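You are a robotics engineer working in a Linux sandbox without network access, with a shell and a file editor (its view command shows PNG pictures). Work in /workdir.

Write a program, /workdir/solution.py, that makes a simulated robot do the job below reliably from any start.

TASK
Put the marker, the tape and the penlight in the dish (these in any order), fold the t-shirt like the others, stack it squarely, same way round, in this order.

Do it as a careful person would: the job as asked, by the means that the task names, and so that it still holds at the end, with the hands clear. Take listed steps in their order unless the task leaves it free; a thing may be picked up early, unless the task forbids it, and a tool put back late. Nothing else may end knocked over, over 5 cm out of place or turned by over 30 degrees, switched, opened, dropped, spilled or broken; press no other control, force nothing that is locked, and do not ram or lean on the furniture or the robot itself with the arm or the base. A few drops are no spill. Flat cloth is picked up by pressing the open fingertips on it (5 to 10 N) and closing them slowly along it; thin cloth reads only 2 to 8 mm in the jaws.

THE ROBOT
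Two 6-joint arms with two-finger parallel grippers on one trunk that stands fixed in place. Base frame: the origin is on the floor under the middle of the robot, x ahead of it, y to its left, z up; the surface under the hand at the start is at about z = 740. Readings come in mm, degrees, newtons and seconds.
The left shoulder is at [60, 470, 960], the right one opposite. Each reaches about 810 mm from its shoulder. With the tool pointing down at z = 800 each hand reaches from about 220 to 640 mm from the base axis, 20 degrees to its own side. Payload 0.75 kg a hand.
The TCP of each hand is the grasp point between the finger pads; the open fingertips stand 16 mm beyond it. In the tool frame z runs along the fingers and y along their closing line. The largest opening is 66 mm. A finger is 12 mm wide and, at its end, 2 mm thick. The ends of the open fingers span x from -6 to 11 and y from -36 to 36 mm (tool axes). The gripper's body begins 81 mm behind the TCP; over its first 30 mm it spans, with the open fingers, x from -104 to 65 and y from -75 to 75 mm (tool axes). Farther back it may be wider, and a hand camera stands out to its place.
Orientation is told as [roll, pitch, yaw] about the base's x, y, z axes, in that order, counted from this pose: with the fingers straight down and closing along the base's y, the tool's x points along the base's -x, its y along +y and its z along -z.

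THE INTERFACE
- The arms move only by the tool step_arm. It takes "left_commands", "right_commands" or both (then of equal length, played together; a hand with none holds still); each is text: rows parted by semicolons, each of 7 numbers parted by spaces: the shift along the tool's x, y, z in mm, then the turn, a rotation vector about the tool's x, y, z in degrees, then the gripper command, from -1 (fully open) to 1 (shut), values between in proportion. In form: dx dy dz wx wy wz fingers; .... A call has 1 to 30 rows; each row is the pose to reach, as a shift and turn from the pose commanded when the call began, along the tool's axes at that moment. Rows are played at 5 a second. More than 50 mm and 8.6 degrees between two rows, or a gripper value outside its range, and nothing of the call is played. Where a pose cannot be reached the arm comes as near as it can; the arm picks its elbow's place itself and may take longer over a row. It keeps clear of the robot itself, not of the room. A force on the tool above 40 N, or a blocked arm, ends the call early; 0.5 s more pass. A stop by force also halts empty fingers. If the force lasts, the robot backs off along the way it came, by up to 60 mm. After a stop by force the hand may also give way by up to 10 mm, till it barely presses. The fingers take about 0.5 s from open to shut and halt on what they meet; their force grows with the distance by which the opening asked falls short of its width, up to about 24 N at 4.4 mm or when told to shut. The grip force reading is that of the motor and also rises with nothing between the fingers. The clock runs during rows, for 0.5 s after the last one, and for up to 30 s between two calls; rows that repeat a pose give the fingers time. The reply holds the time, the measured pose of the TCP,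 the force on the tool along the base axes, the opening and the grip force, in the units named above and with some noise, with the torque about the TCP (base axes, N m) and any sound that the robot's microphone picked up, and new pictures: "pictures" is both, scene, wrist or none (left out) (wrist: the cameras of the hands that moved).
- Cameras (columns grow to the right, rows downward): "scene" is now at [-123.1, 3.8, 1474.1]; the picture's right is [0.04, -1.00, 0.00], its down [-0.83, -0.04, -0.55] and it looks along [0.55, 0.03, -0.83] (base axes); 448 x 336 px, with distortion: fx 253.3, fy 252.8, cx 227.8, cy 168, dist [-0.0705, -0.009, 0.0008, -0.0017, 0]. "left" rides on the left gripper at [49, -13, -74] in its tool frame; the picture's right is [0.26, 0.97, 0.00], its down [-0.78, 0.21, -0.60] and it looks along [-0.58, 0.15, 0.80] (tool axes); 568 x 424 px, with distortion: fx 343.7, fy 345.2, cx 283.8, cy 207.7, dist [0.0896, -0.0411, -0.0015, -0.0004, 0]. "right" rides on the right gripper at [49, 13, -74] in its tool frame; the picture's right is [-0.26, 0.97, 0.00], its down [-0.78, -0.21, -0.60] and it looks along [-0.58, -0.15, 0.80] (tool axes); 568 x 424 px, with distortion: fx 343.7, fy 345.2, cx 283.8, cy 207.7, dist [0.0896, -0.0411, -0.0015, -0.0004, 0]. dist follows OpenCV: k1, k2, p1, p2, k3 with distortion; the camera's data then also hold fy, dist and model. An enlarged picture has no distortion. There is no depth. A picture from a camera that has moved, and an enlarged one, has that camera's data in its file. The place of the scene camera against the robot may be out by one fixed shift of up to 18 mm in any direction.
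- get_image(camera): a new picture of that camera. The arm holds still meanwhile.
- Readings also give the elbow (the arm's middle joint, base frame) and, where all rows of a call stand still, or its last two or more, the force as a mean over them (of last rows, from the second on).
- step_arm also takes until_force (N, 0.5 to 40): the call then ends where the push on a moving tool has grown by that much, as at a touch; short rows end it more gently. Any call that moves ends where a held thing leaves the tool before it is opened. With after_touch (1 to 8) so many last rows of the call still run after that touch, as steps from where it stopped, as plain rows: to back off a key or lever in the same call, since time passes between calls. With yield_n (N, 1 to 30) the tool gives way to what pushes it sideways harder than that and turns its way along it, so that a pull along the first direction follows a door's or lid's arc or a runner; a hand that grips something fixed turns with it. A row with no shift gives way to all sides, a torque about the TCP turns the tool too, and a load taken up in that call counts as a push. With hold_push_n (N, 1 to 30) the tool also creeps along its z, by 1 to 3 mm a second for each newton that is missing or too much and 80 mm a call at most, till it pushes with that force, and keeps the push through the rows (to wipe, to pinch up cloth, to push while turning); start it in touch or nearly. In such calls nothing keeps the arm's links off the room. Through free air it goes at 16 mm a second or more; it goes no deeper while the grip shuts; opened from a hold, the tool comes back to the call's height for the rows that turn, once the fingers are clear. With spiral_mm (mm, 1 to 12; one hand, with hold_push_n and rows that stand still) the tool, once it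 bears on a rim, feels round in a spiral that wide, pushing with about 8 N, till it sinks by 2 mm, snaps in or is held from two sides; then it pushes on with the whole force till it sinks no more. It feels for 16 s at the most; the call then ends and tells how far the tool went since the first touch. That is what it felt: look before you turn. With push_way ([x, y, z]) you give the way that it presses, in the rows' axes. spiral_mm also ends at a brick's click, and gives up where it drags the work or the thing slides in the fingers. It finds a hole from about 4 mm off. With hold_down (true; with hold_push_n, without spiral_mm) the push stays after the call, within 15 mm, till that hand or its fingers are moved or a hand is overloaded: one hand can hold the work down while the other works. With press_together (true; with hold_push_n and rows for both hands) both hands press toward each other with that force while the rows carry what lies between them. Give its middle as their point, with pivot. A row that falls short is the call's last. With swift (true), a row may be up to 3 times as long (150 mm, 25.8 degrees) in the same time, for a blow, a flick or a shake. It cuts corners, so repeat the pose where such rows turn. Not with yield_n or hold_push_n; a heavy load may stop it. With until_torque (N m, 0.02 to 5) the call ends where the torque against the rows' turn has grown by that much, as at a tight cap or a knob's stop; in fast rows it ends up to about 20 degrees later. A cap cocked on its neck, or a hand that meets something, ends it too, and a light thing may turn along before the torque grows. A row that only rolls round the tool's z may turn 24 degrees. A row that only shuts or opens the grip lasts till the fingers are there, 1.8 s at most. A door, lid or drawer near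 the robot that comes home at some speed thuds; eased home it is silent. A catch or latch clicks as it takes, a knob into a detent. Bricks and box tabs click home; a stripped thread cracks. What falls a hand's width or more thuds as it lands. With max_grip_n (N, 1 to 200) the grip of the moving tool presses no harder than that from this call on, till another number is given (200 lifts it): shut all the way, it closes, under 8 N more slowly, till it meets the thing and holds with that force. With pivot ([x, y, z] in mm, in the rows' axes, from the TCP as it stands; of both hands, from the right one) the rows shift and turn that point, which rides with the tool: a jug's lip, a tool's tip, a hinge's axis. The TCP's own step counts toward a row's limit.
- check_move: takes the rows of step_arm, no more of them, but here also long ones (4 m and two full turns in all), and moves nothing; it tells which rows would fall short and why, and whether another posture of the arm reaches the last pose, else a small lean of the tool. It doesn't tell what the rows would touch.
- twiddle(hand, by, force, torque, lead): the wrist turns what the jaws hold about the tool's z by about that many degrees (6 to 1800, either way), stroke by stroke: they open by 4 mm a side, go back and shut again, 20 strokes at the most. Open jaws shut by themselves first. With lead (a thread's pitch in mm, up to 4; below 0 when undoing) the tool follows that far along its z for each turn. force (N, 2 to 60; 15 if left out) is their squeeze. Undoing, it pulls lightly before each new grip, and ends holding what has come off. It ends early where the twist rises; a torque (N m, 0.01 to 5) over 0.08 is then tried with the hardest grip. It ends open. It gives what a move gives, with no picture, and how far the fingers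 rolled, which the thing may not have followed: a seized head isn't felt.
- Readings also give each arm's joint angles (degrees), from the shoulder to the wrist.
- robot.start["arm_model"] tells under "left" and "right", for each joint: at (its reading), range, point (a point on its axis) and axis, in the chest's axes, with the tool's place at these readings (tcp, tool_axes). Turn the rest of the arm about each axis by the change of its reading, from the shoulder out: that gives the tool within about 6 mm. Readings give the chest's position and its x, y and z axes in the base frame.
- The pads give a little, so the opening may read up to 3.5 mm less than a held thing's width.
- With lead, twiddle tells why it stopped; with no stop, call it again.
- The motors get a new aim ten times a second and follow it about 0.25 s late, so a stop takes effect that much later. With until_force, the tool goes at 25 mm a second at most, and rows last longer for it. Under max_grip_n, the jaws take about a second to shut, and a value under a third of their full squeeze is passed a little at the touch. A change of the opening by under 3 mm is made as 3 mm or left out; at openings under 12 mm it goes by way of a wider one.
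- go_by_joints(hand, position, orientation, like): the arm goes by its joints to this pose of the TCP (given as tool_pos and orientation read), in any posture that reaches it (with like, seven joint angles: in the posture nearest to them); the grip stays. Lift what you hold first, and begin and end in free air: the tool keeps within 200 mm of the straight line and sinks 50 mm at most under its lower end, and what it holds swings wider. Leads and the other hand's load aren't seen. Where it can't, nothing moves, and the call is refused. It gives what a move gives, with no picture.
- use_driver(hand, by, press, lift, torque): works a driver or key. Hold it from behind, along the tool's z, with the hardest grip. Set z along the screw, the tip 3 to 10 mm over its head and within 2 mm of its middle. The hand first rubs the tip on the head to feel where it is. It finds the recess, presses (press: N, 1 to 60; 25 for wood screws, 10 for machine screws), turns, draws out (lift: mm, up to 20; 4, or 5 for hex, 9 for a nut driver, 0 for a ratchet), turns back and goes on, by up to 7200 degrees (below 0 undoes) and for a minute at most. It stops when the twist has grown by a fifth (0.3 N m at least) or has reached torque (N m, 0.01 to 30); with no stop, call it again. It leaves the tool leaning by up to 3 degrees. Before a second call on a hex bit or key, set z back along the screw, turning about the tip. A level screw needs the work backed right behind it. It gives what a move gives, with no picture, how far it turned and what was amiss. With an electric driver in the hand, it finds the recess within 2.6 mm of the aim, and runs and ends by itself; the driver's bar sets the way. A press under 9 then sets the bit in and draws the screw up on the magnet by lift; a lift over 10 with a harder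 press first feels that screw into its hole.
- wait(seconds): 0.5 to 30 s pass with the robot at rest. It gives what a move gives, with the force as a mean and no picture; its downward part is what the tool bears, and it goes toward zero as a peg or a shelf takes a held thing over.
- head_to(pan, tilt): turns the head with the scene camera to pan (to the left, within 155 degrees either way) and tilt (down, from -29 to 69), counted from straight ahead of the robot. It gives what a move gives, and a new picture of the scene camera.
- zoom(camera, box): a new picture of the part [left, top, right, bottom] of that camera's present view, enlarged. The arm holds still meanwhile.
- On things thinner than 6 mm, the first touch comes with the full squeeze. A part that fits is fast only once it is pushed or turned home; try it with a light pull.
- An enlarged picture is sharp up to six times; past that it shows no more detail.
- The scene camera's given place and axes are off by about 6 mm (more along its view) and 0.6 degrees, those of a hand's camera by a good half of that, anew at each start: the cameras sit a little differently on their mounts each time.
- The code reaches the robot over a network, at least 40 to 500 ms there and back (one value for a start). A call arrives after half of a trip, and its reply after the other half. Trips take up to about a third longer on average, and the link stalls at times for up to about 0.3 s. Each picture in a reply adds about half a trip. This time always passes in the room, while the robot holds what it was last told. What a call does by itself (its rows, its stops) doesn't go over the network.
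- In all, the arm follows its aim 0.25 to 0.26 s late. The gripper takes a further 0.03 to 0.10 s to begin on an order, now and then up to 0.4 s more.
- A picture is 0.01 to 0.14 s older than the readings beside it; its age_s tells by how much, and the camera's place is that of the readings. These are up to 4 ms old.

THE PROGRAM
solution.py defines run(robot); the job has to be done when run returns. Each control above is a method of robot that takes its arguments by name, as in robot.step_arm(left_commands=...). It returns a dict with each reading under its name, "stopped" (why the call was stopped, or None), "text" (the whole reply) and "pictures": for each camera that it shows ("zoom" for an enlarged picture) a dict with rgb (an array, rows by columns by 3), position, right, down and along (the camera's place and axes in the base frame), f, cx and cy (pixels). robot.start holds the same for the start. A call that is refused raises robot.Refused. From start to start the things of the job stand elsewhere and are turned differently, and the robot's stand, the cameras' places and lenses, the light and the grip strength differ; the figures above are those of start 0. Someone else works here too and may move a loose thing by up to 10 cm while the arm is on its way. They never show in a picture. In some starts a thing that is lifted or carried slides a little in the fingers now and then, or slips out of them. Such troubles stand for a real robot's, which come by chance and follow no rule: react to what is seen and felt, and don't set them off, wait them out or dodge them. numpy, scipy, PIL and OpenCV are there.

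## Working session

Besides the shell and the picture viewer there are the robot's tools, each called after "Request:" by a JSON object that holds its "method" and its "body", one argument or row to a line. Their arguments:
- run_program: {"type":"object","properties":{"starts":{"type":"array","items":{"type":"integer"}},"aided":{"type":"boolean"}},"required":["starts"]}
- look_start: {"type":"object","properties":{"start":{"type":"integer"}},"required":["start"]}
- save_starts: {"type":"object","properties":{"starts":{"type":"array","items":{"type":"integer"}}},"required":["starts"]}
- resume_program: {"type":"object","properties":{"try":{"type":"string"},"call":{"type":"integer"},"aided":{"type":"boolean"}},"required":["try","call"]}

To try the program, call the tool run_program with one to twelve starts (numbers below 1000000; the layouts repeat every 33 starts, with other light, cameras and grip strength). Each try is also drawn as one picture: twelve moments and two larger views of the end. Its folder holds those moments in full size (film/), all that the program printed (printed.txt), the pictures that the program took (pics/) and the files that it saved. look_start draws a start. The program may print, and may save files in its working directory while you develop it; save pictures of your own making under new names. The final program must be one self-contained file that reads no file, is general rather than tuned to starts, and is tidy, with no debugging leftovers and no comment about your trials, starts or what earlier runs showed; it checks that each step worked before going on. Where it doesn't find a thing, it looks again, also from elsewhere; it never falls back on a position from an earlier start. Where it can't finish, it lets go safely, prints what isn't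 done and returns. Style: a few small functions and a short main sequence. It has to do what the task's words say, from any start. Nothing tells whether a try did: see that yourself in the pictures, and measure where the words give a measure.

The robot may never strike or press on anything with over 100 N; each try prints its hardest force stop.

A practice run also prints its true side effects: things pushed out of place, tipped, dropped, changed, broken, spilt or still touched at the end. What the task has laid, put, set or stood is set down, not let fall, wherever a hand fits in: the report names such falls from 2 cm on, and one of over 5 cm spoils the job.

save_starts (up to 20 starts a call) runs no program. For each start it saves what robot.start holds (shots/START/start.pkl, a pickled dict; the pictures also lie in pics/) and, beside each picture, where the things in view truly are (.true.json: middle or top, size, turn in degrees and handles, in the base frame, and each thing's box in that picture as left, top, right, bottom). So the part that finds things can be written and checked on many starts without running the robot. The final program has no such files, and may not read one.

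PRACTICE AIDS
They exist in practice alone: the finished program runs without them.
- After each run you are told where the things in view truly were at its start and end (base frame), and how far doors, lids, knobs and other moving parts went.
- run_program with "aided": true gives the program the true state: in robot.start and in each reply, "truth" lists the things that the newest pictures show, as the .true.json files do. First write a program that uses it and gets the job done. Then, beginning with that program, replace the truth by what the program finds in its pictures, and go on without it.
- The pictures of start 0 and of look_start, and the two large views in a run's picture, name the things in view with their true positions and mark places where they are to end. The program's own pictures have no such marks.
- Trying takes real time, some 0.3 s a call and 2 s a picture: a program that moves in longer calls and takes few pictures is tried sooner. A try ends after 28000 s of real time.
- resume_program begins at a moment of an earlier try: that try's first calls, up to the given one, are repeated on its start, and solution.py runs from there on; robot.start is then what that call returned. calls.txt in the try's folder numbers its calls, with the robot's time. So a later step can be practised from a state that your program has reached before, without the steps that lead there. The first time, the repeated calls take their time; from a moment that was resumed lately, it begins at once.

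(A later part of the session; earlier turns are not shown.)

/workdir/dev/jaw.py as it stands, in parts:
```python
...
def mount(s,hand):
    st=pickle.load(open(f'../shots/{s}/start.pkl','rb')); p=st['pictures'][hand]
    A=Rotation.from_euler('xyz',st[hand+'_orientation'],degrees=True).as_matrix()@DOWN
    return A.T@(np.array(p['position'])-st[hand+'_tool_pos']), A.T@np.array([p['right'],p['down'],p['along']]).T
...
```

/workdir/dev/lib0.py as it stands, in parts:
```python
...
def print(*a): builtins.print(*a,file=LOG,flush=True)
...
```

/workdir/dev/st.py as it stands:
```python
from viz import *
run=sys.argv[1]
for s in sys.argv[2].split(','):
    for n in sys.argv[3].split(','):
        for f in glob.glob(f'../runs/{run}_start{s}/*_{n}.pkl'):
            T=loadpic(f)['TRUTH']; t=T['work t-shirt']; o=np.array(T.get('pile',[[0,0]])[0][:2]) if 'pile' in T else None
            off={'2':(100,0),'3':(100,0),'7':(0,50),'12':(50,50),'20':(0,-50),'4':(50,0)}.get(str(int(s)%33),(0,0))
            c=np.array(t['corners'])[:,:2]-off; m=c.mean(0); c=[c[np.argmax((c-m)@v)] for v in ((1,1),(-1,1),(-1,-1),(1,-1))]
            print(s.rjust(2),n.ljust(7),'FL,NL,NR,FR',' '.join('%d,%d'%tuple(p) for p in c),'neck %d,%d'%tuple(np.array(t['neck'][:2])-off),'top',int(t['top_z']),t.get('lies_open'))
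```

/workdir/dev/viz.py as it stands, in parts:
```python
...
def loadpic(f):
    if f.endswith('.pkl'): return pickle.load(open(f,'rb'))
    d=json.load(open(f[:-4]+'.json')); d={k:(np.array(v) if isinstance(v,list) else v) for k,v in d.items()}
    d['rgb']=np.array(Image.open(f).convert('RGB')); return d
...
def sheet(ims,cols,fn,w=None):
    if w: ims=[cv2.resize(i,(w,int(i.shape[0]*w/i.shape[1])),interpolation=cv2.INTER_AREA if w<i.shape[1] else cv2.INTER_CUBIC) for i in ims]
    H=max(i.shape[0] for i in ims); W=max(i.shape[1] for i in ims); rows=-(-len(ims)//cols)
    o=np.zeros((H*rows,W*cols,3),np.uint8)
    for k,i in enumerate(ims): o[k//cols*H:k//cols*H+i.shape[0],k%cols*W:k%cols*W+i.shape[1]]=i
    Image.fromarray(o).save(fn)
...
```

```bash
cd /workdir/dev; cat > jaw2.py <<'E'
exec(open('jaw.py').read().split('ims=[]')[0])
ims=[]
for s in [0,1,5,8,2,7,9,10,11,3,12,20]:
    log=open(f'../runs/017_start{s}/log.txt').read()
    picks=re.findall(r'pick (\w+) (\w+) .*\n.*down (\[.*?\]) (\[.*?\])',log)
    fs=sorted(glob.glob(f'../runs/017_start{s}/[0-9]*_hand_*.pkl')); out=[]
    for (hand,name,aside,res),f in list(zip(picks,fs))[:7]:
        p=loadpic(f); t,C=mount(s,hand)
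        q={**p,'position':t,'right':C[:,0],'down':C[:,1],'along':C[:,2]}
        x,y=np.meshgrid(np.arange(-4,20,.5),np.arange(-45,45.1,.5),indexing='ij')
        px=G['project'](q,np.dstack([x,y,x*0+16])).astype(np.float32)
        im=cv2.remap(cv2.GaussianBlur(p['rgb'],(0,0),1),px,None,cv2.INTER_LINEAR)
        v=im.max(2).astype(float)
        dark=cv2.morphologyEx((v<0.55*np.median(v)).astype(np.uint8),cv2.MORPH_OPEN,np.ones((3,3),np.uint8))>0
        op=min(G['SIZES'][name][1]+22,66)
        e=[(sg*y)[dark&(sg*y>op/2-9)] for sg in(1,-1)]
        out.append('%s %s %s'%(hand[0],name[:3],'%.1f/%.0f'%((e[0].min()-e[1].min())/2,e[0].min()+e[1].min()-op) if len(e[0]) and len(e[1]) else None))
        im2=im.copy(); im2[dark]=(255,0,255); ims.append(np.vstack([im[::-1],im2[::-1]]))
    print(s,out)
sheet(ims,8,'out/c.png')
E
python3 jaw2.py
```

```text
0 ['r tap -2.0/3', 'l tap -1.0/-1', 'l pen -1.0/0', 'r mar -2.0/3', 'l mar -1.8/4']
1 ['r tap -0.8/4', 'l tap -0.2/-2', 'l tap -1.8/0', 'l pen -2.2/2', 'r mar -0.5/3', 'l mar -3.0/4']
5 ['r tap 1.2/0', 'l tap -0.8/-4', 'l tap -0.8/-4', 'l pen -0.5/-3', 'r mar 1.5/1', 'l mar -1.0/0']
8 ['r tap 0.8/-0', 'l tap 2.8/-6', 'l tap 2.2/-6', 'l pen 0.5/-1', 'r mar 1.0/0', 'l mar 0.0/2']
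2 ['r tap -4.5/0', 'l tap 1.0/-14', 'l pen 5.5/-6', 'r mar -4.5/1', 'l mar 1.0/4']
7 ['r tap 2.0/-1', 'l tap -3.5/1', 'l pen -3.5/3', 'r mar 2.0/0', 'l mar -3.8/2']
9 ['r tap 2.2/-2', 'l tap -2.0/-2', 'l pen 0.0/3', 'r mar 2.2/-0', 'l mar 0.0/4']
10 ['r tap 0.2/2', 'l tap 2.5/-4', 'l pen 0.2/0', 'r mar 0.5/2', 'l mar -0.8/4']
11 ['r tap 1.2/-4', 'l tap 3.2/-4', 'l pen -1.2/4', 'r mar 1.5/-2', 'l mar -1.5/6']
3 ['r tap -0.5/-4', 'l tap -3.0/-11', 'l tap -2.0/-13', 'l tap -4.2/-8', 'l pen -3.0/2', 'r mar -0.5/-2', 'l mar -3.5/4']
12 ['r tap 3.0/2', 'l tap -3.2/-8', 'l tap -2.5/-6', 'l tap -2.8/-6', 'l tap -1.8/-4', 'l tap 3.0/5', 'l tap 3.2/4']
20 ['r tap 1.0/-2', 'l tap -3.8/6', 'l tap -5.5/2', 'l pen -3.5/6', 'r mar 1.2/-0', 'l mar -3.8/6']
```

View /workdir/dev/out/c.png

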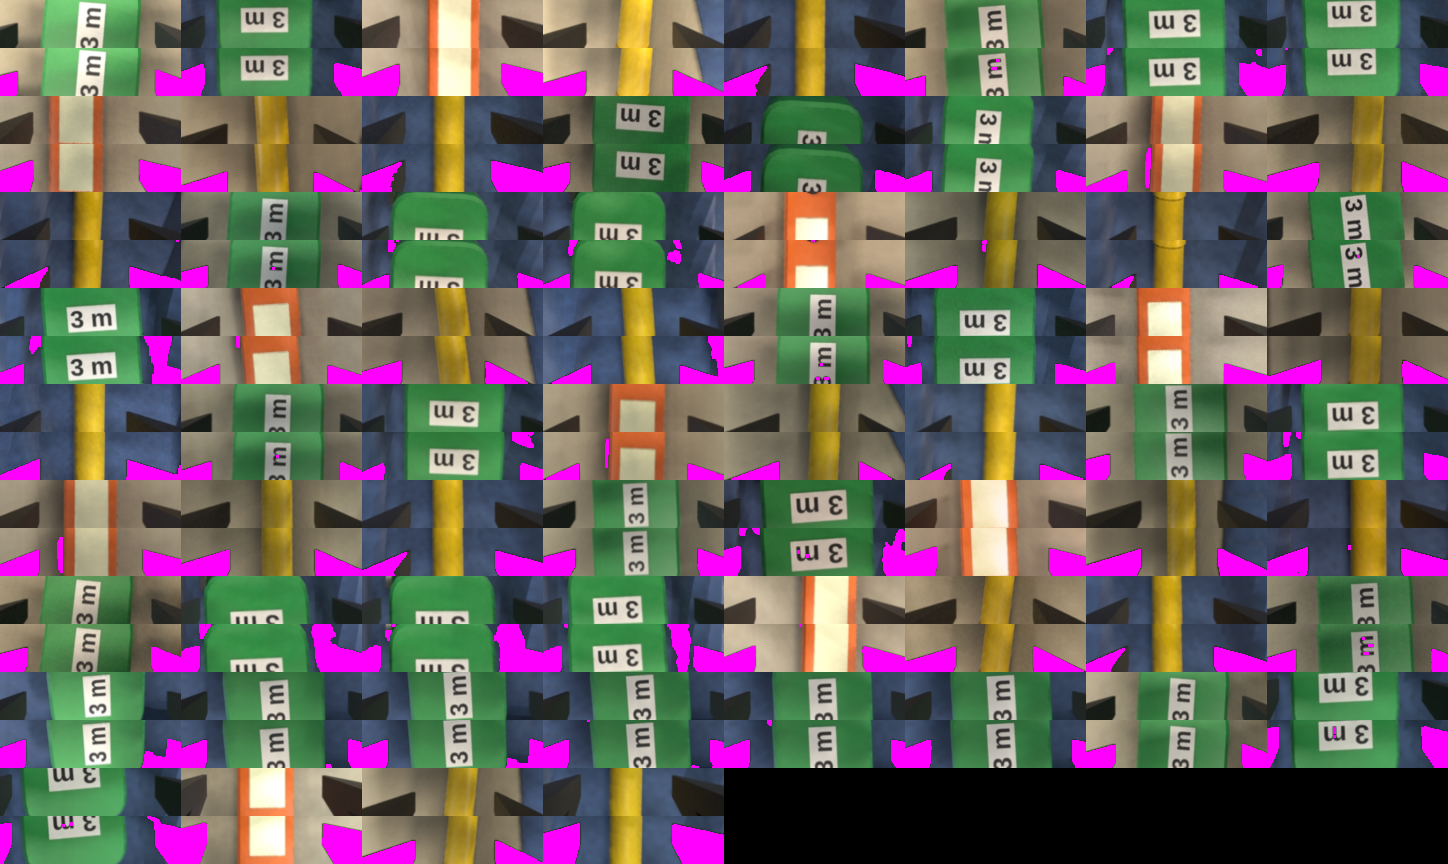

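```bash
cd /workdir/dev; sed -i 's/dark=cv2.morphologyEx((v<0.55\*np.median(v)).astype/dark=cv2.morphologyEx(((v<0.6*np.median(v))\&(v<1.5*im[...,0]+3)).astype/' jaw2.py; python3 jaw2.py; python3 - <<'E'
import json,glob
for s in range(33):
    t=json.load(open(glob.glob(f'/workdir/shots/{s}/pics/*scene*.true.json')[0]))
    t=t if isinstance(t,list) else t.get('things',t)
    print(s,[(x['name'][:3],[int(c) for c in x['centre'][:2]],int(x.get('yaw',0))) for x in t if x['name'] in('tape','marker','penlight','dish')])
E
```

```text
0 ['r tap -2.0/3', 'l tap -1.0/-1', 'l pen -0.8/-0', 'r mar -2.0/3', 'l mar -1.0/2']
1 ['r tap -0.5/3', 'l tap -0.8/-2', 'l tap -1.0/-1', 'l pen -2.2/2', 'r mar -0.2/2', 'l mar -2.2/2']
5 ['r tap 1.2/0', 'l tap -0.8/-4', 'l tap -0.8/-4', 'l pen -0.5/-3', 'r mar 1.2/0', 'l mar -0.5/-1']
8 ['r tap 0.8/-0', 'l tap -0.8/-10', 'l tap 1.8/-4', 'l pen 0.5/-1', 'r mar 0.8/-0', 'l mar 0.2/2']
2 ['r tap -4.5/0', 'l tap 5.0/-5', 'l pen 5.5/-6', 'r mar -4.5/1', 'l mar 1.2/4']
7 ['r tap 2.0/-1', 'l tap -3.5/1', 'l pen -3.5/3', 'r mar 2.0/0', 'l mar -3.5/2']
9 ['r tap 2.2/-2', 'l tap 0.8/0', 'l pen 0.2/2', 'r mar 2.2/-0', 'l mar 0.0/4']
10 ['r tap 0.2/2', 'l tap 0.0/0', 'l pen 4.5/-8', 'r mar 0.5/2', 'l mar -0.2/2']
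11 ['r tap 1.2/-4', 'l tap 2.8/-4', 'l pen -1.2/4', 'r mar 1.5/-2', 'l mar -1.5/6']
3 ['r tap -0.5/-4', 'l tap -1.5/-3', 'l tap -0.2/-6', 'l tap -4.2/-8', 'l pen -3.0/2', 'r mar -0.5/-2', 'l mar -3.2/4']
12 ['r tap 3.0/2', 'l tap 3.0/5', 'l tap 3.2/4', 'l tap 3.0/5', 'l tap 3.0/5', 'l tap 3.2/4', 'l tap 3.2/4']
20 ['r tap 1.0/-2', 'l tap -3.5/6', 'l tap -3.5/6', 'l pen -3.5/6', 'r mar 1.0/-1', 'l mar -3.8/6']Traceback (most recent call last):
  File "<stdin>", line 5, in <module>
KeyError: 'centre'
```

```bash
cd /workdir/dev; cat > jaw3.py <<'E'
exec(open('jaw.py').read().split('ims=[]')[0])
data=[]
for run in('016','017'):
  for s in [0,1,5,8,2,7,9,10,11,3,12,20]:
    log=open(f'../runs/{run}_start{s}/log.txt').read()
    picks=re.findall(r'pick (\w+) (\w+) .*\n.*down (\[.*?\]) (\[.*?\])',log)
    fs=sorted(glob.glob(f'../runs/{run}_start{s}/[0-9]*_hand_*.pkl'))
    for (hand,name,aside,res),f in list(zip(picks,fs))[:7]:
        p=loadpic(f); t,C=mount(s,hand)
        q={**p,'position':t,'right':C[:,0],'down':C[:,1],'along':C[:,2]}
        x,y=np.meshgrid(np.arange(-6,18,.5),np.arange(-45,45.1,.5),indexing='ij')
        px=G['project'](q,np.dstack([x,y,x*0+16])).astype(np.float32)
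        data.append((s,hand,name,cv2.remap(cv2.GaussianBlur(p['rgb'],(0,0),1),px,None,cv2.INTER_LINEAR)))
def jaws(im,a,b):
    v=im.max(2).astype(float)
    o=G['patches']((v<a*np.median(v))&(v<b*im[...,0]+3))[:2]
    if len(o)<2: return np.nan
    l,r=sorted((k[:,0,0]*.5-45 for k in o),key=np.mean)
    return (l.max()+r.min())/2
for a in(.5,.6,.7):
  for b in(1.2,1.35,1.5):
    m=np.array([jaws(d[3],a,b) for d in data]); keys=[d[:2] for d in data]
    e=np.array([mi-np.nanmedian([mm for mm,kk in zip(m,keys) if kk==k]) for mi,k in zip(m,keys)])
    print(a,b,len(e),np.isnan(e).sum(),(abs(e)>1).sum(),(abs(e)>2).sum(),np.nanmax(abs(e)))
E
python3 jaw3.py; python3 - <<'E'
import json,glob
for s in range(33):
    t=json.load(open(glob.glob(f'/workdir/shots/{s}/pics/*scene*.true.json')[0]))
    t=t if isinstance(t,list) else t.get('things',t)
    print(s,[(x['name'][:3],[int(c) for c in x['centre'][:2]],int(x.get('yaw',0))) for x in t if x['name'] in('tape','marker','penlight','dish') and 'centre' in x])
E
```

```text
0.5 1.2 68 4 10 2 2.875
0.5 1.35 68 0 5 2 3.0
0.5 1.5 68 0 4 0 1.75
0.6 1.2 68 4 7 1 2.25
0.6 1.35 68 0 1 1 3.125
0.6 1.5 68 0 0 0 0.5
0.7 1.2 68 4 11 3 2.625
0.7 1.35 68 0 4 3 3.125
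0.7 1.5 68 0 5 4 37.375
0 [('mar', [273, -326], -13), ('tap', [431, -345], -73), ('pen', [623, 333], 114), ('dis', [314, 303], -106)]
1 [('mar', [333, -344], 27), ('tap', [462, -349], -96), ('pen', [543, 386], -2), ('dis', [308, 309], -91)]
2 [('mar', [390, -339], 3), ('tap', [511, -370], -51), ('pen', [606, 350], 158)]
3 [('mar', [372, -355], -23), ('tap', [497, -373], -81), ('pen', [583, 362], -50), ('dis', [417, 321], -78)]
4 [('mar', [333, -336], 21), ('tap', [522, -369], -98), ('pen', [615, 398], -59), ('dis', [358, 297], -87)]
5 [('mar', [279, -356], 4), ('tap', [470, -362], -109), ('pen', [568, 382], -2), ('dis', [315, 272], -83)]
6 [('mar', [342, -344], 10), ('tap', [479, -344], -97), ('pen', [440, 259], -96), ('dis', [311, 273], -85)]
7 [('mar', [269, -334], -2), ('tap', [453, -322], -82), ('pen', [487, 429], 98), ('dis', [297, 370], -84)]
8 [('mar', [296, -342], -32), ('tap', [476, -343], -84), ('pen', [559, 372], -119), ('dis', [356, 277], -100)]
9 [('mar', [306, -332], -23), ('tap', [469, -342], -92), ('pen', [603, 339], 177), ('dis', [313, 294], -98)]
10 [('mar', [321, -360], -7), ('tap', [455, -359], -78), ('pen', [507, 360], 9), ('dis', [308, 309], -90)]
11 [('mar', [270, -320], 10), ('tap', [450, -333], -97), ('pen', [519, 427], 70), ('dis', [323, 278], -99)]
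12 [('mar', [317, -276], 7), ('tap', [498, -295], -96), ('pen', [568, 401], -8), ('dis', [337, 365], -93)]
13 [('mar', [394, -311], -31), ('tap', [529, -296], -92), ('pen', [579, 400], 112), ('dis', [349, 380], -87)]
14 [('mar', [282, -307], 19), ('tap', [434, -304], -60), ('pen', [496, 457], -42), ('dis', [316, 352], -84)]
15 [('mar', [311, -334], -27), ('tap', [497, -358], -96), ('pen', [509, 339], -90), ('dis', [296, 277], -100)]
16 [('mar', [287, -315], 5), ('tap', [490, -287], -74), ('pen', [468, 417], -98), ('dis', [302, 384], -99)]
17 [('mar', [270, -336], -25), ('tap', [424, -368], -92), ('pen', [484, 359], 162), ('dis', [301, 266], -88)]
18 [('mar', [337, -314], -22), ('tap', [471, -299], -82), ('pen', [560, 404], 80), ('dis', [346, 349], -96)]
19 [('mar', [424, -338], 23), ('tap', [532, -342], -86), ('pen', [519, 437], 56), ('dis', [347, 307], -87)]
20 [('mar', [279, -379], -5), ('tap', [401, -389], -107), ('pen', [442, 269], -94), ('dis', [302, 288], -109)]
21 [('mar', [312, -365], 13), ('tap', [426, -337], -95), ('pen', [521, 339], 162), ('dis', [324, 351], -91)]
22 [('mar', [380, -272], 8), ('tap', [529, -307], -95), ('pen', [512, 366], -100), ('dis', [349, 351], -102)]
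23 [('mar', [297, -334], -24), ('tap', [429, -359], -105), ('pen', [433, 276], -62), ('dis', [292, 337], -87)]
24 [('mar', [272, -314], 12), ('tap', [461, -319], -104), ('pen', [492, 413], -72), ('dis', [309, 366], -91)]
25 [('mar', [290, -348], -24), ('tap', [474, -357], -89), ('pen', [563, 376], 133), ('dis', [303, 329], -79)]
26 [('mar', [328, -330], 0), ('tap', [451, -357], -76), ('pen', [481, 327], -32), ('dis', [303, 278], -97)]
27 [('mar', [333, -275], 17), ('tap', [544, -314], -70), ('pen', [548, 397], -135), ('dis', [350, 395], -97)]
28 [('mar', [353, -338], -4), ('tap', [480, -342], -43), ('pen', [647, 404], 83), ('dis', [384, 344], -91)]
29 [('mar', [322, -353], -1), ('tap', [475, -369], -109), ('pen', [623, 391], 97), ('dis', [368, 297], -85)]
30 [('mar', [314, -325], 2), ('tap', [524, -290], -70), ('pen', [582, 442], -80), ('dis', [372, 361], -88)]
31 [('mar', [343, -342], -14), ('tap', [471, -341], -57), ('pen', [506, 422], 139), ('dis', [316, 268], -87)]
32 [('mar', [324, -318], -9), ('tap', [542, -317], -118), ('pen', [563, 443], 156), ('dis', [347, 354], -94)]
```

```bash
cd /workdir/dev; python3 row.py 017 8,9,0 flap,dragged,rawturn2,rawturn3,end0,end1 6 320; python3 st.py 017 8,9,0,1,5,2,10,11,3,20 flap,dragged,end0,end1; for s in 8 9; do grep -A30 " shirt \[.*\] -\?[0-9.]*$" ../runs/017_start$s/log.txt | cut -c1-150 | grep -v "own\|press"; done
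```

```text
 8 flap    FL,NL,NR,FR 527,111 231,83 224,-184 538,-206 neck 554,-54 top 793 0.31
 8 dragged FL,NL,NR,FR 527,-187 231,-221 225,-450 531,-472 neck 552,-352 top 833 0.29
 8 end0    FL,NL,NR,FR 547,-443 214,-450 238,-681 529,-666 neck 545,-542 top 823 0.24
 8 end1    FL,NL,NR,FR 543,-460 205,-465 213,-697 521,-723 neck 541,-569 top 821 0.26
 9 flap    FL,NL,NR,FR 527,85 206,77 196,-211 538,-215 neck 551,-61 top 788 0.31
 9 dragged FL,NL,NR,FR 542,-191 219,-192 214,-448 557,-448 neck 559,-339 top 821 0.28
 9 end0    FL,NL,NR,FR 556,-456 213,-433 203,-681 518,-670 neck 539,-580 top 824 0.26
 9 end1    FL,NL,NR,FR 547,-452 208,-457 206,-708 525,-694 neck 543,-584 top 826 0.26
 0 flap    FL,NL,NR,FR 526,108 201,96 198,-194 544,-187 neck 552,-44 top 787 0.31
 0 dragged FL,NL,NR,FR 550,-193 223,-185 209,-448 553,-452 neck 561,-347 top 816 0.27
 0 end0    FL,NL,NR,FR 554,-451 207,-434 273,-698 518,-635 neck 529,-549 top 843 0.23
 0 end1    FL,NL,NR,FR 554,-447 208,-433 217,-707 515,-694 neck 543,-568 top 822 0.27
 1 flap    FL,NL,NR,FR 528,74 205,73 205,-214 540,-217 neck 551,-75 top 793 0.3
 1 dragged FL,NL,NR,FR 537,-193 211,-196 217,-457 547,-453 neck 554,-345 top 812 0.27
 1 end0    FL,NL,NR,FR 546,-435 209,-458 232,-727 554,-587 neck 548,-540 top 830 0.24
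 1 end1    FL,NL,NR,FR 546,-434 209,-458 233,-727 554,-592 neck 548,-540 top 827 0.24
 5 flap    FL,NL,NR,FR 538,93 215,83 215,-200 545,-215 neck 561,-63 top 807 0.31
 5 dragged FL,NL,NR,FR 530,-182 209,-202 223,-450 542,-453 neck 553,-343 top 822 0.28
 5 end0    FL,NL,NR,FR 524,-405 217,-442 225,-715 506,-594 neck 518,-506 top 835 0.22
 5 end1    FL,NL,NR,FR 523,-401 217,-442 227,-716 522,-644 neck 524,-512 top 834 0.24
 2 flap    FL,NL,NR,FR 532,68 206,66 205,-230 531,-238 neck 551,-87 top 794 0.31
 2 dragged FL,NL,NR,FR 532,-198 208,-195 212,-445 557,-435 neck 544,-358 top 825 0.27
 2 end0    FL,NL,NR,FR 553,-478 208,-421 212,-667 466,-726 neck 530,-553 top 832 0.26
 2 end1    FL,NL,NR,FR 536,-461 198,-454 262,-739 526,-713 neck 537,-542 top 825 0.27
10 flap    FL,NL,NR,FR 533,91 208,79 201,-194 541,-200 neck 554,-61 top 794 0.3
10 dragged FL,NL,NR,FR 544,-193 219,-189 212,-449 557,-443 neck 558,-345 top 813 0.27
10 end0    FL,NL,NR,FR 547,-444 202,-442 224,-712 547,-591 neck 548,-561 top 832 0.25
10 end1    FL,NL,NR,FR 535,-473 210,-465 222,-714 552,-685 neck 554,-623 top 837 0.25
11 flap    FL,NL,NR,FR 536,76 210,67 203,-205 543,-208 neck 554,-66 top 793 0.3
11 dragged FL,NL,NR,FR 546,-205 219,-197 207,-446 553,-445 neck 555,-347 top 802 0.26
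11 end0    FL,NL,NR,FR 549,-456 207,-457 227,-665 568,-651 neck 550,-573 top 841 0.26
11 end1    FL,NL,NR,FR 547,-501 210,-469 209,-709 530,-740 neck 542,-642 top 829 0.27
 3 flap    FL,NL,NR,FR 512,96 197,71 207,-195 537,-181 neck 544,-59 top 803 0.3
 3 dragged FL,NL,NR,FR 538,-184 221,-199 224,-448 542,-449 neck 554,-341 top 822 0.27
 3 end0    FL,NL,NR,FR 545,-449 221,-441 222,-683 500,-670 neck 499,-507 top 848 0.24
 3 end1    FL,NL,NR,FR 541,-454 212,-450 219,-713 524,-677 neck 514,-540 top 826 0.26
20 flap    FL,NL,NR,FR 525,82 201,69 199,-211 507,-235 neck 545,-67 top 799 0.31
20 dragged FL,NL,NR,FR 573,-218 256,-171 211,-446 478,-504 neck 548,-366 top 819 0.29
20 end0    FL,NL,NR,FR 521,-435 199,-460 245,-740 529,-541 neck 525,-531 top 842 0.22
20 end1    FL,NL,NR,FR 517,-438 193,-484 274,-760 532,-553 neck 530,-536 top 840 0.22
[ 698]  shirt [559. -50.] 0.6
[ 750]  pinch {'right': 3.0} t 218.9
[ 954]  pinch {'left': 2.9} t 241.7
[1073]  fold 551 turned 3.4 neck [  6. 533.] [554.0, -54.0, 742.0]
[1165]  pinch {'right': 7.0} t 261.7
[1165]  way [   5. -301.]
[1229]  fold 272 turned 4.2 neck [  9. 255.] [549.0, -336.0, 742.0]
[1253]  fold 252 turned 4.3 neck [  9. 238.] [551.0, -354.0, 742.0]
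[1418]  pinch {'right': 6.5} t 286.4
[1657]  lags [[-22.0, -34.0], [-1.0, -46.0]]
[1711] STOP 309.5 stopped in row 8 (right hand): the force on the tool changed by as much as was asked; the commanded pose now lies on the row's line,
[1780]  felt 8 7.0 [-4.0, 2.0, 8.9]
[1999] STOP 322.5 stopped in row 8 (right hand): the force on the tool changed by as much as was asked; the commanded pose now lies on the row's line,
[2084]  felt 9 4.6 [-1.8, 0.9, 4.5]
[2136]  lags [[-13.0, -12.0], [8.0, -4.0]]
[2145] dish [358. 273.] 176 270.9987487792969 [360.0, 280.0, 755.0]
[2149] done 352.7
[ 690]  shirt [563. -61.] 1.0
[ 772]  pinch {'right': 3.9} t 247.5
[1021]  pinch {'left': 3.9} t 274.2
[1129]  fold 530 turned 0.3 neck [  3. 530.] [551.0, -61.0, 742.0]
[1233]  pinch {'right': 7.8} t 297.3
[1233]  way [   6. -275.]
[1298]  fold 275 turned -0.7 neck [ -1. 220.] [555.0, -324.0, 742.0]
[1327]  fold 259 turned -1.4 neck [ -9. 200.] [556.0, -342.0, 742.0]
[1471]  pinch {'right': 7.8} t 325.2
[1760]  lags [[12.0, -38.0], [-1.0, -46.0]]
[1811] STOP 353.4 stopped in row 8 (right hand): the force on the tool changed by as much as was asked; the commanded pose now lies on the row's line,
[1914]  felt 11 2.4 [-2.8, 3.2, 8.3]
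[2016] STOP 373.0 stopped in row 8 (right hand): the force on the tool changed by as much as was asked; the commanded pose now lies on the row's line,
[2049]  felt 8 3.3 [0.2, -0.3, 2.7]
[2168]  lags [[3.0, -19.0], [7.0, -22.0]]
[2179] dish [321. 305.] 179 295.1308288574219 [321.0, 304.0, 755.0]
[2183] done 409.4
```

View /workdir/dev/out/b.png

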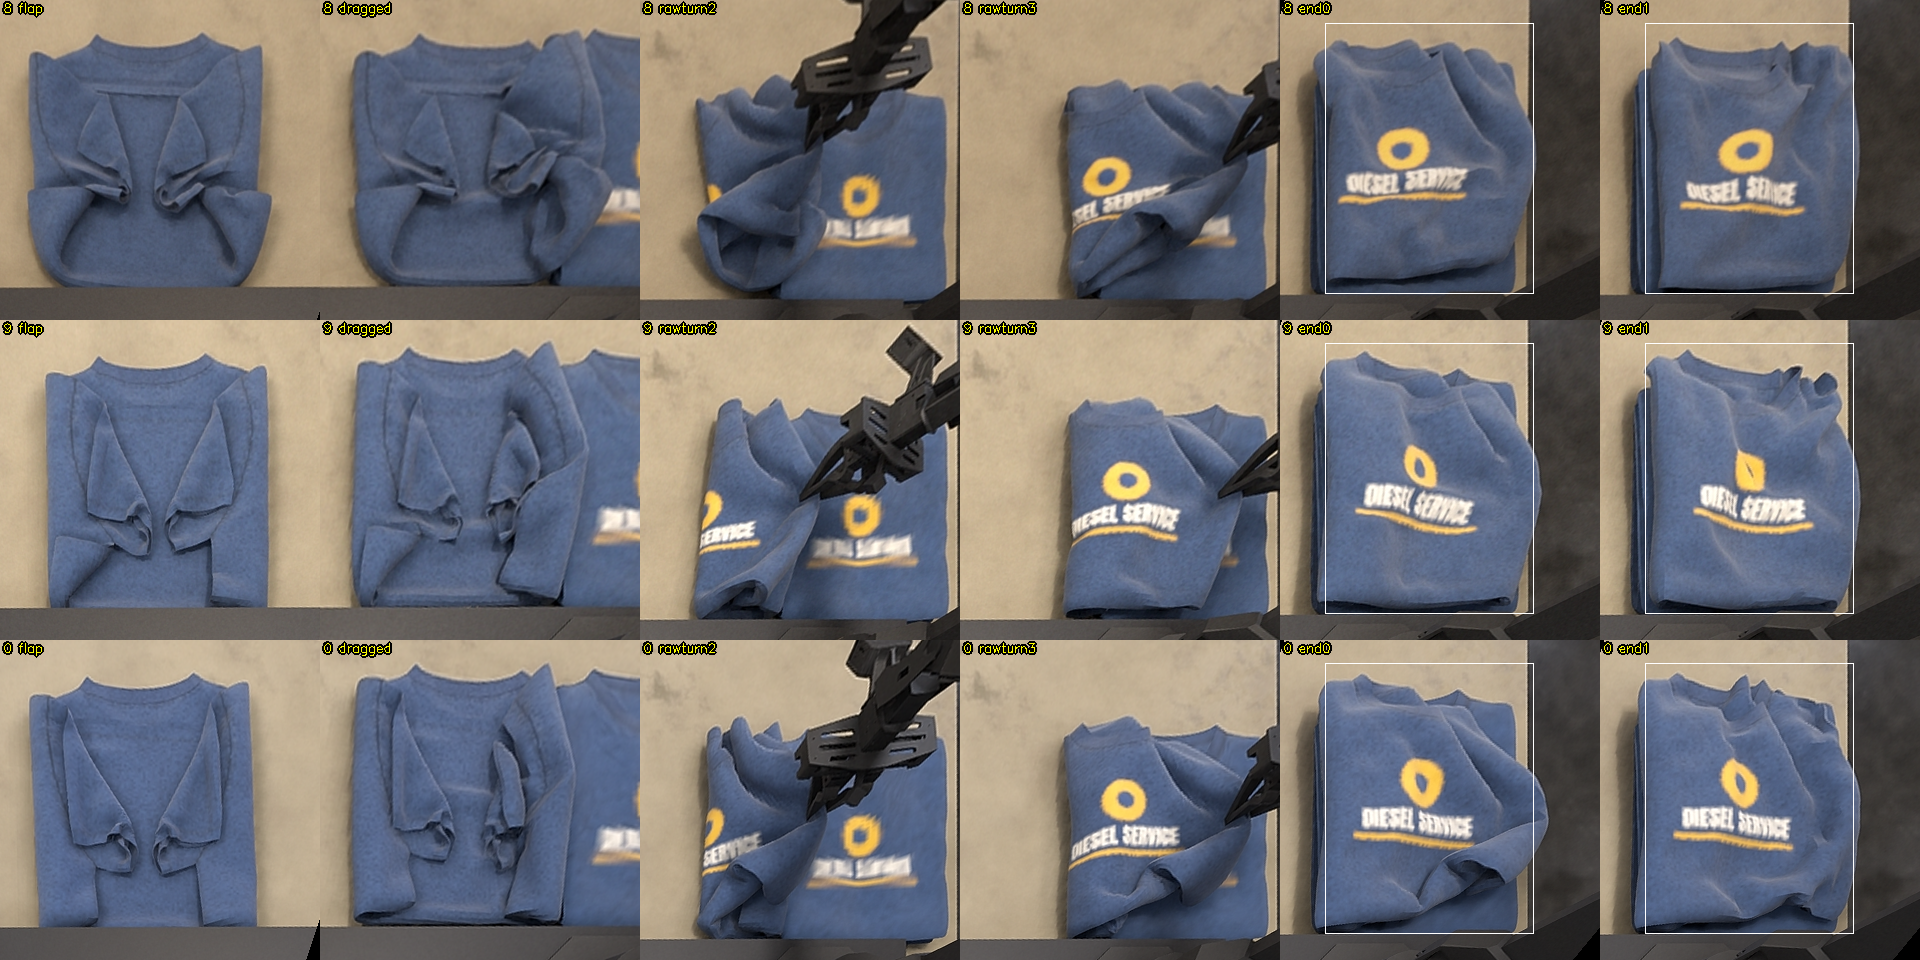

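```bash
cd /workdir/dev; python3 - <<'E'
import pickle,glob,json
p=pickle.load(open(glob.glob('../runs/017_start8/*_end1.pkl')[0],'rb'))
print(p['TRUTH']['work t-shirt'])
t=json.load(open(glob.glob('/workdir/shots/8/pics/*scene*.true.json')[0]))
t=t if isinstance(t,list) else t.get('things',t)
for x in t:
    if 'shirt' in x['name']: print(x)
E
cat st.py; ls ../runs/017_start8/film
```

```text
{'name': 'work t-shirt', 'centre': [369.0, -593.0, 793.0], 'corners': [[543.0, -460.0, 796.0], [205.0, -465.0, 794.0], [213.0, -697.0, 790.0], [521.0, -723.0, 785.0]], 'top_z': 821.0, 'own_corners': [[492.0, -586.0, 781.0], [511.0, -682.0, 786.0], [427.0, -575.0, 796.0], [384.0, -631.0, 780.0]], 'lies_open': 0.26, 'neck': [541.0, -569.0, 781.0]}
{'name': 'work t-shirt', 'centre': [490.0, -58.0, 750.0], 'corners': [[560.0, 289.0, 745.0], [181.0, 175.0, 750.0], [252.0, -292.0, 742.0], [679.0, -398.0, 744.0]], 'top_z': 784.0, 'own_corners': [[252.0, -292.0, 742.0], [181.0, 175.0, 750.0], [569.0, 280.0, 747.0], [679.0, -398.0, 744.0]], 'lies_open': 0.73, 'neck': [723.0, -59.0, 742.0], 'box': [131, 86, 297, 200]}
from viz import *
run=sys.argv[1]
for s in sys.argv[2].split(','):
    for n in sys.argv[3].split(','):
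        for f in glob.glob(f'../runs/{run}_start{s}/*_{n}.pkl'):
            T=loadpic(f)['TRUTH']; t=T['work t-shirt']; o=np.array(T.get('pile',[[0,0]])[0][:2]) if 'pile' in T else None
            off={'2':(100,0),'3':(100,0),'7':(0,50),'12':(50,50),'20':(0,-50),'4':(50,0)}.get(str(int(s)%33),(0,0))
            c=np.array(t['corners'])[:,:2]-off; m=c.mean(0); c=[c[np.argmax((c-m)@v)] for v in ((1,1),(-1,1),(-1,-1),(1,-1))]
            print(s.rjust(2),n.ljust(7),'FL,NL,NR,FR',' '.join('%d,%d'%tuple(p) for p in c),'neck %d,%d'%tuple(np.array(t['neck'][:2])-off),'top',int(t['top_z']),t.get('lies_open'))
00_0s.png
01_18s.png
02_34s.png
03_58s.png
04_77s.png
05_101s.png
06_121s.png
07_159s.png
08_191s.png
09_241s.png
10_288s.png
11_353s.png
```

View /workdir/runs/017_start8/film.png

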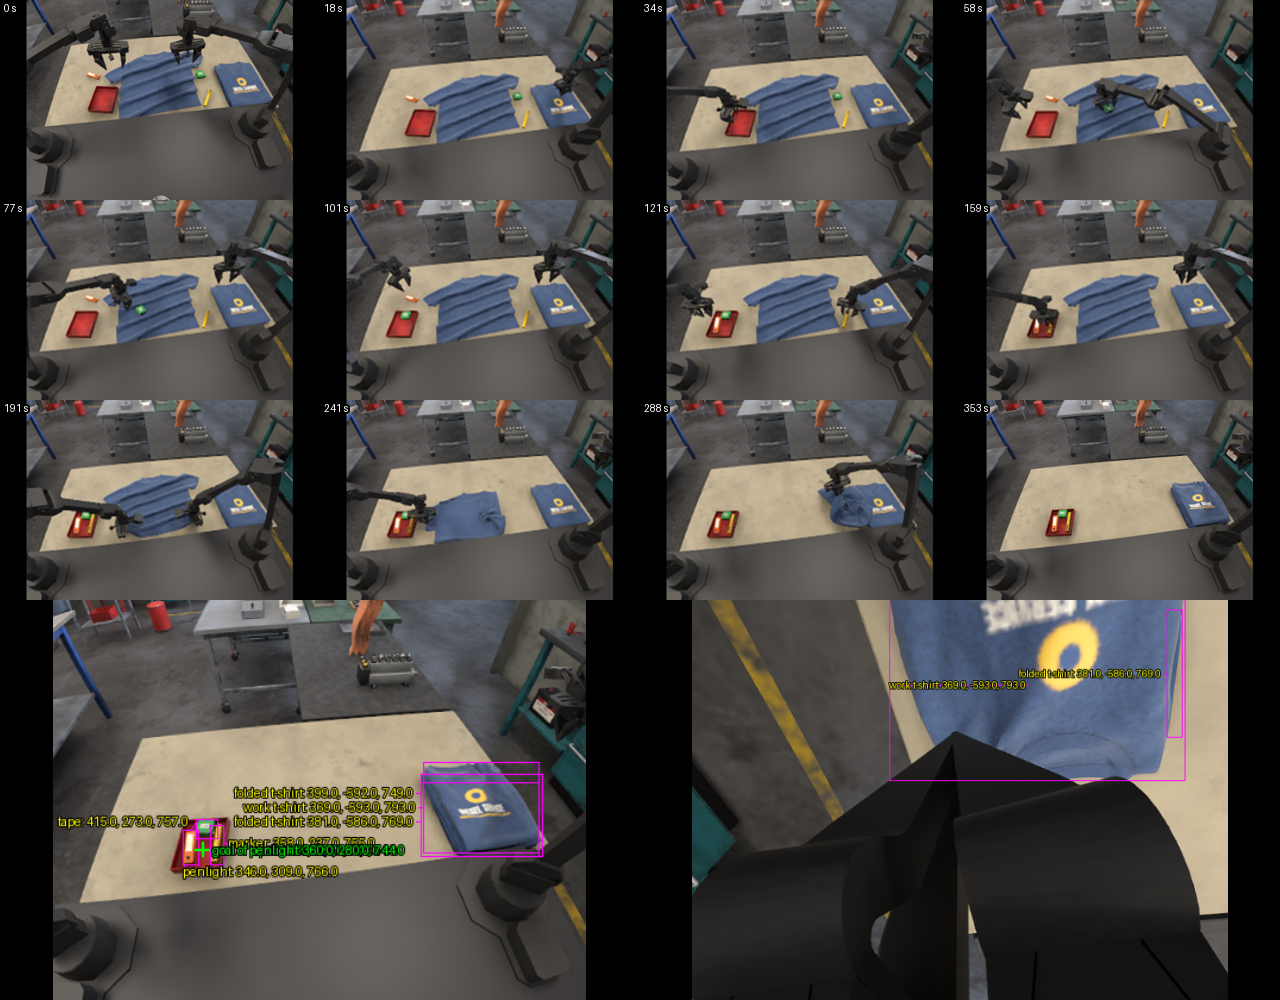

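```bash
cd /workdir/dev; python3 - <<'E'
from viz import *
ims=[]
for s in (8,9,0,10):
    for f in sorted(glob.glob(f'../runs/017_start{s}/*_wpile.pkl')):
        p=loadpic(f); ims.append(cv2.resize(p['rgb'],(480,358),interpolation=cv2.INTER_AREA))
print(p['rgb'].shape,p['position'],p['along'],p['f'])
sheet(ims,3,'out/c.png')
E
```

```text
(421, 568, 3) [ 375.2 -552.6 1168.5] [-4.000e-04 -5.980e-01 -8.015e-01] 352.0
```

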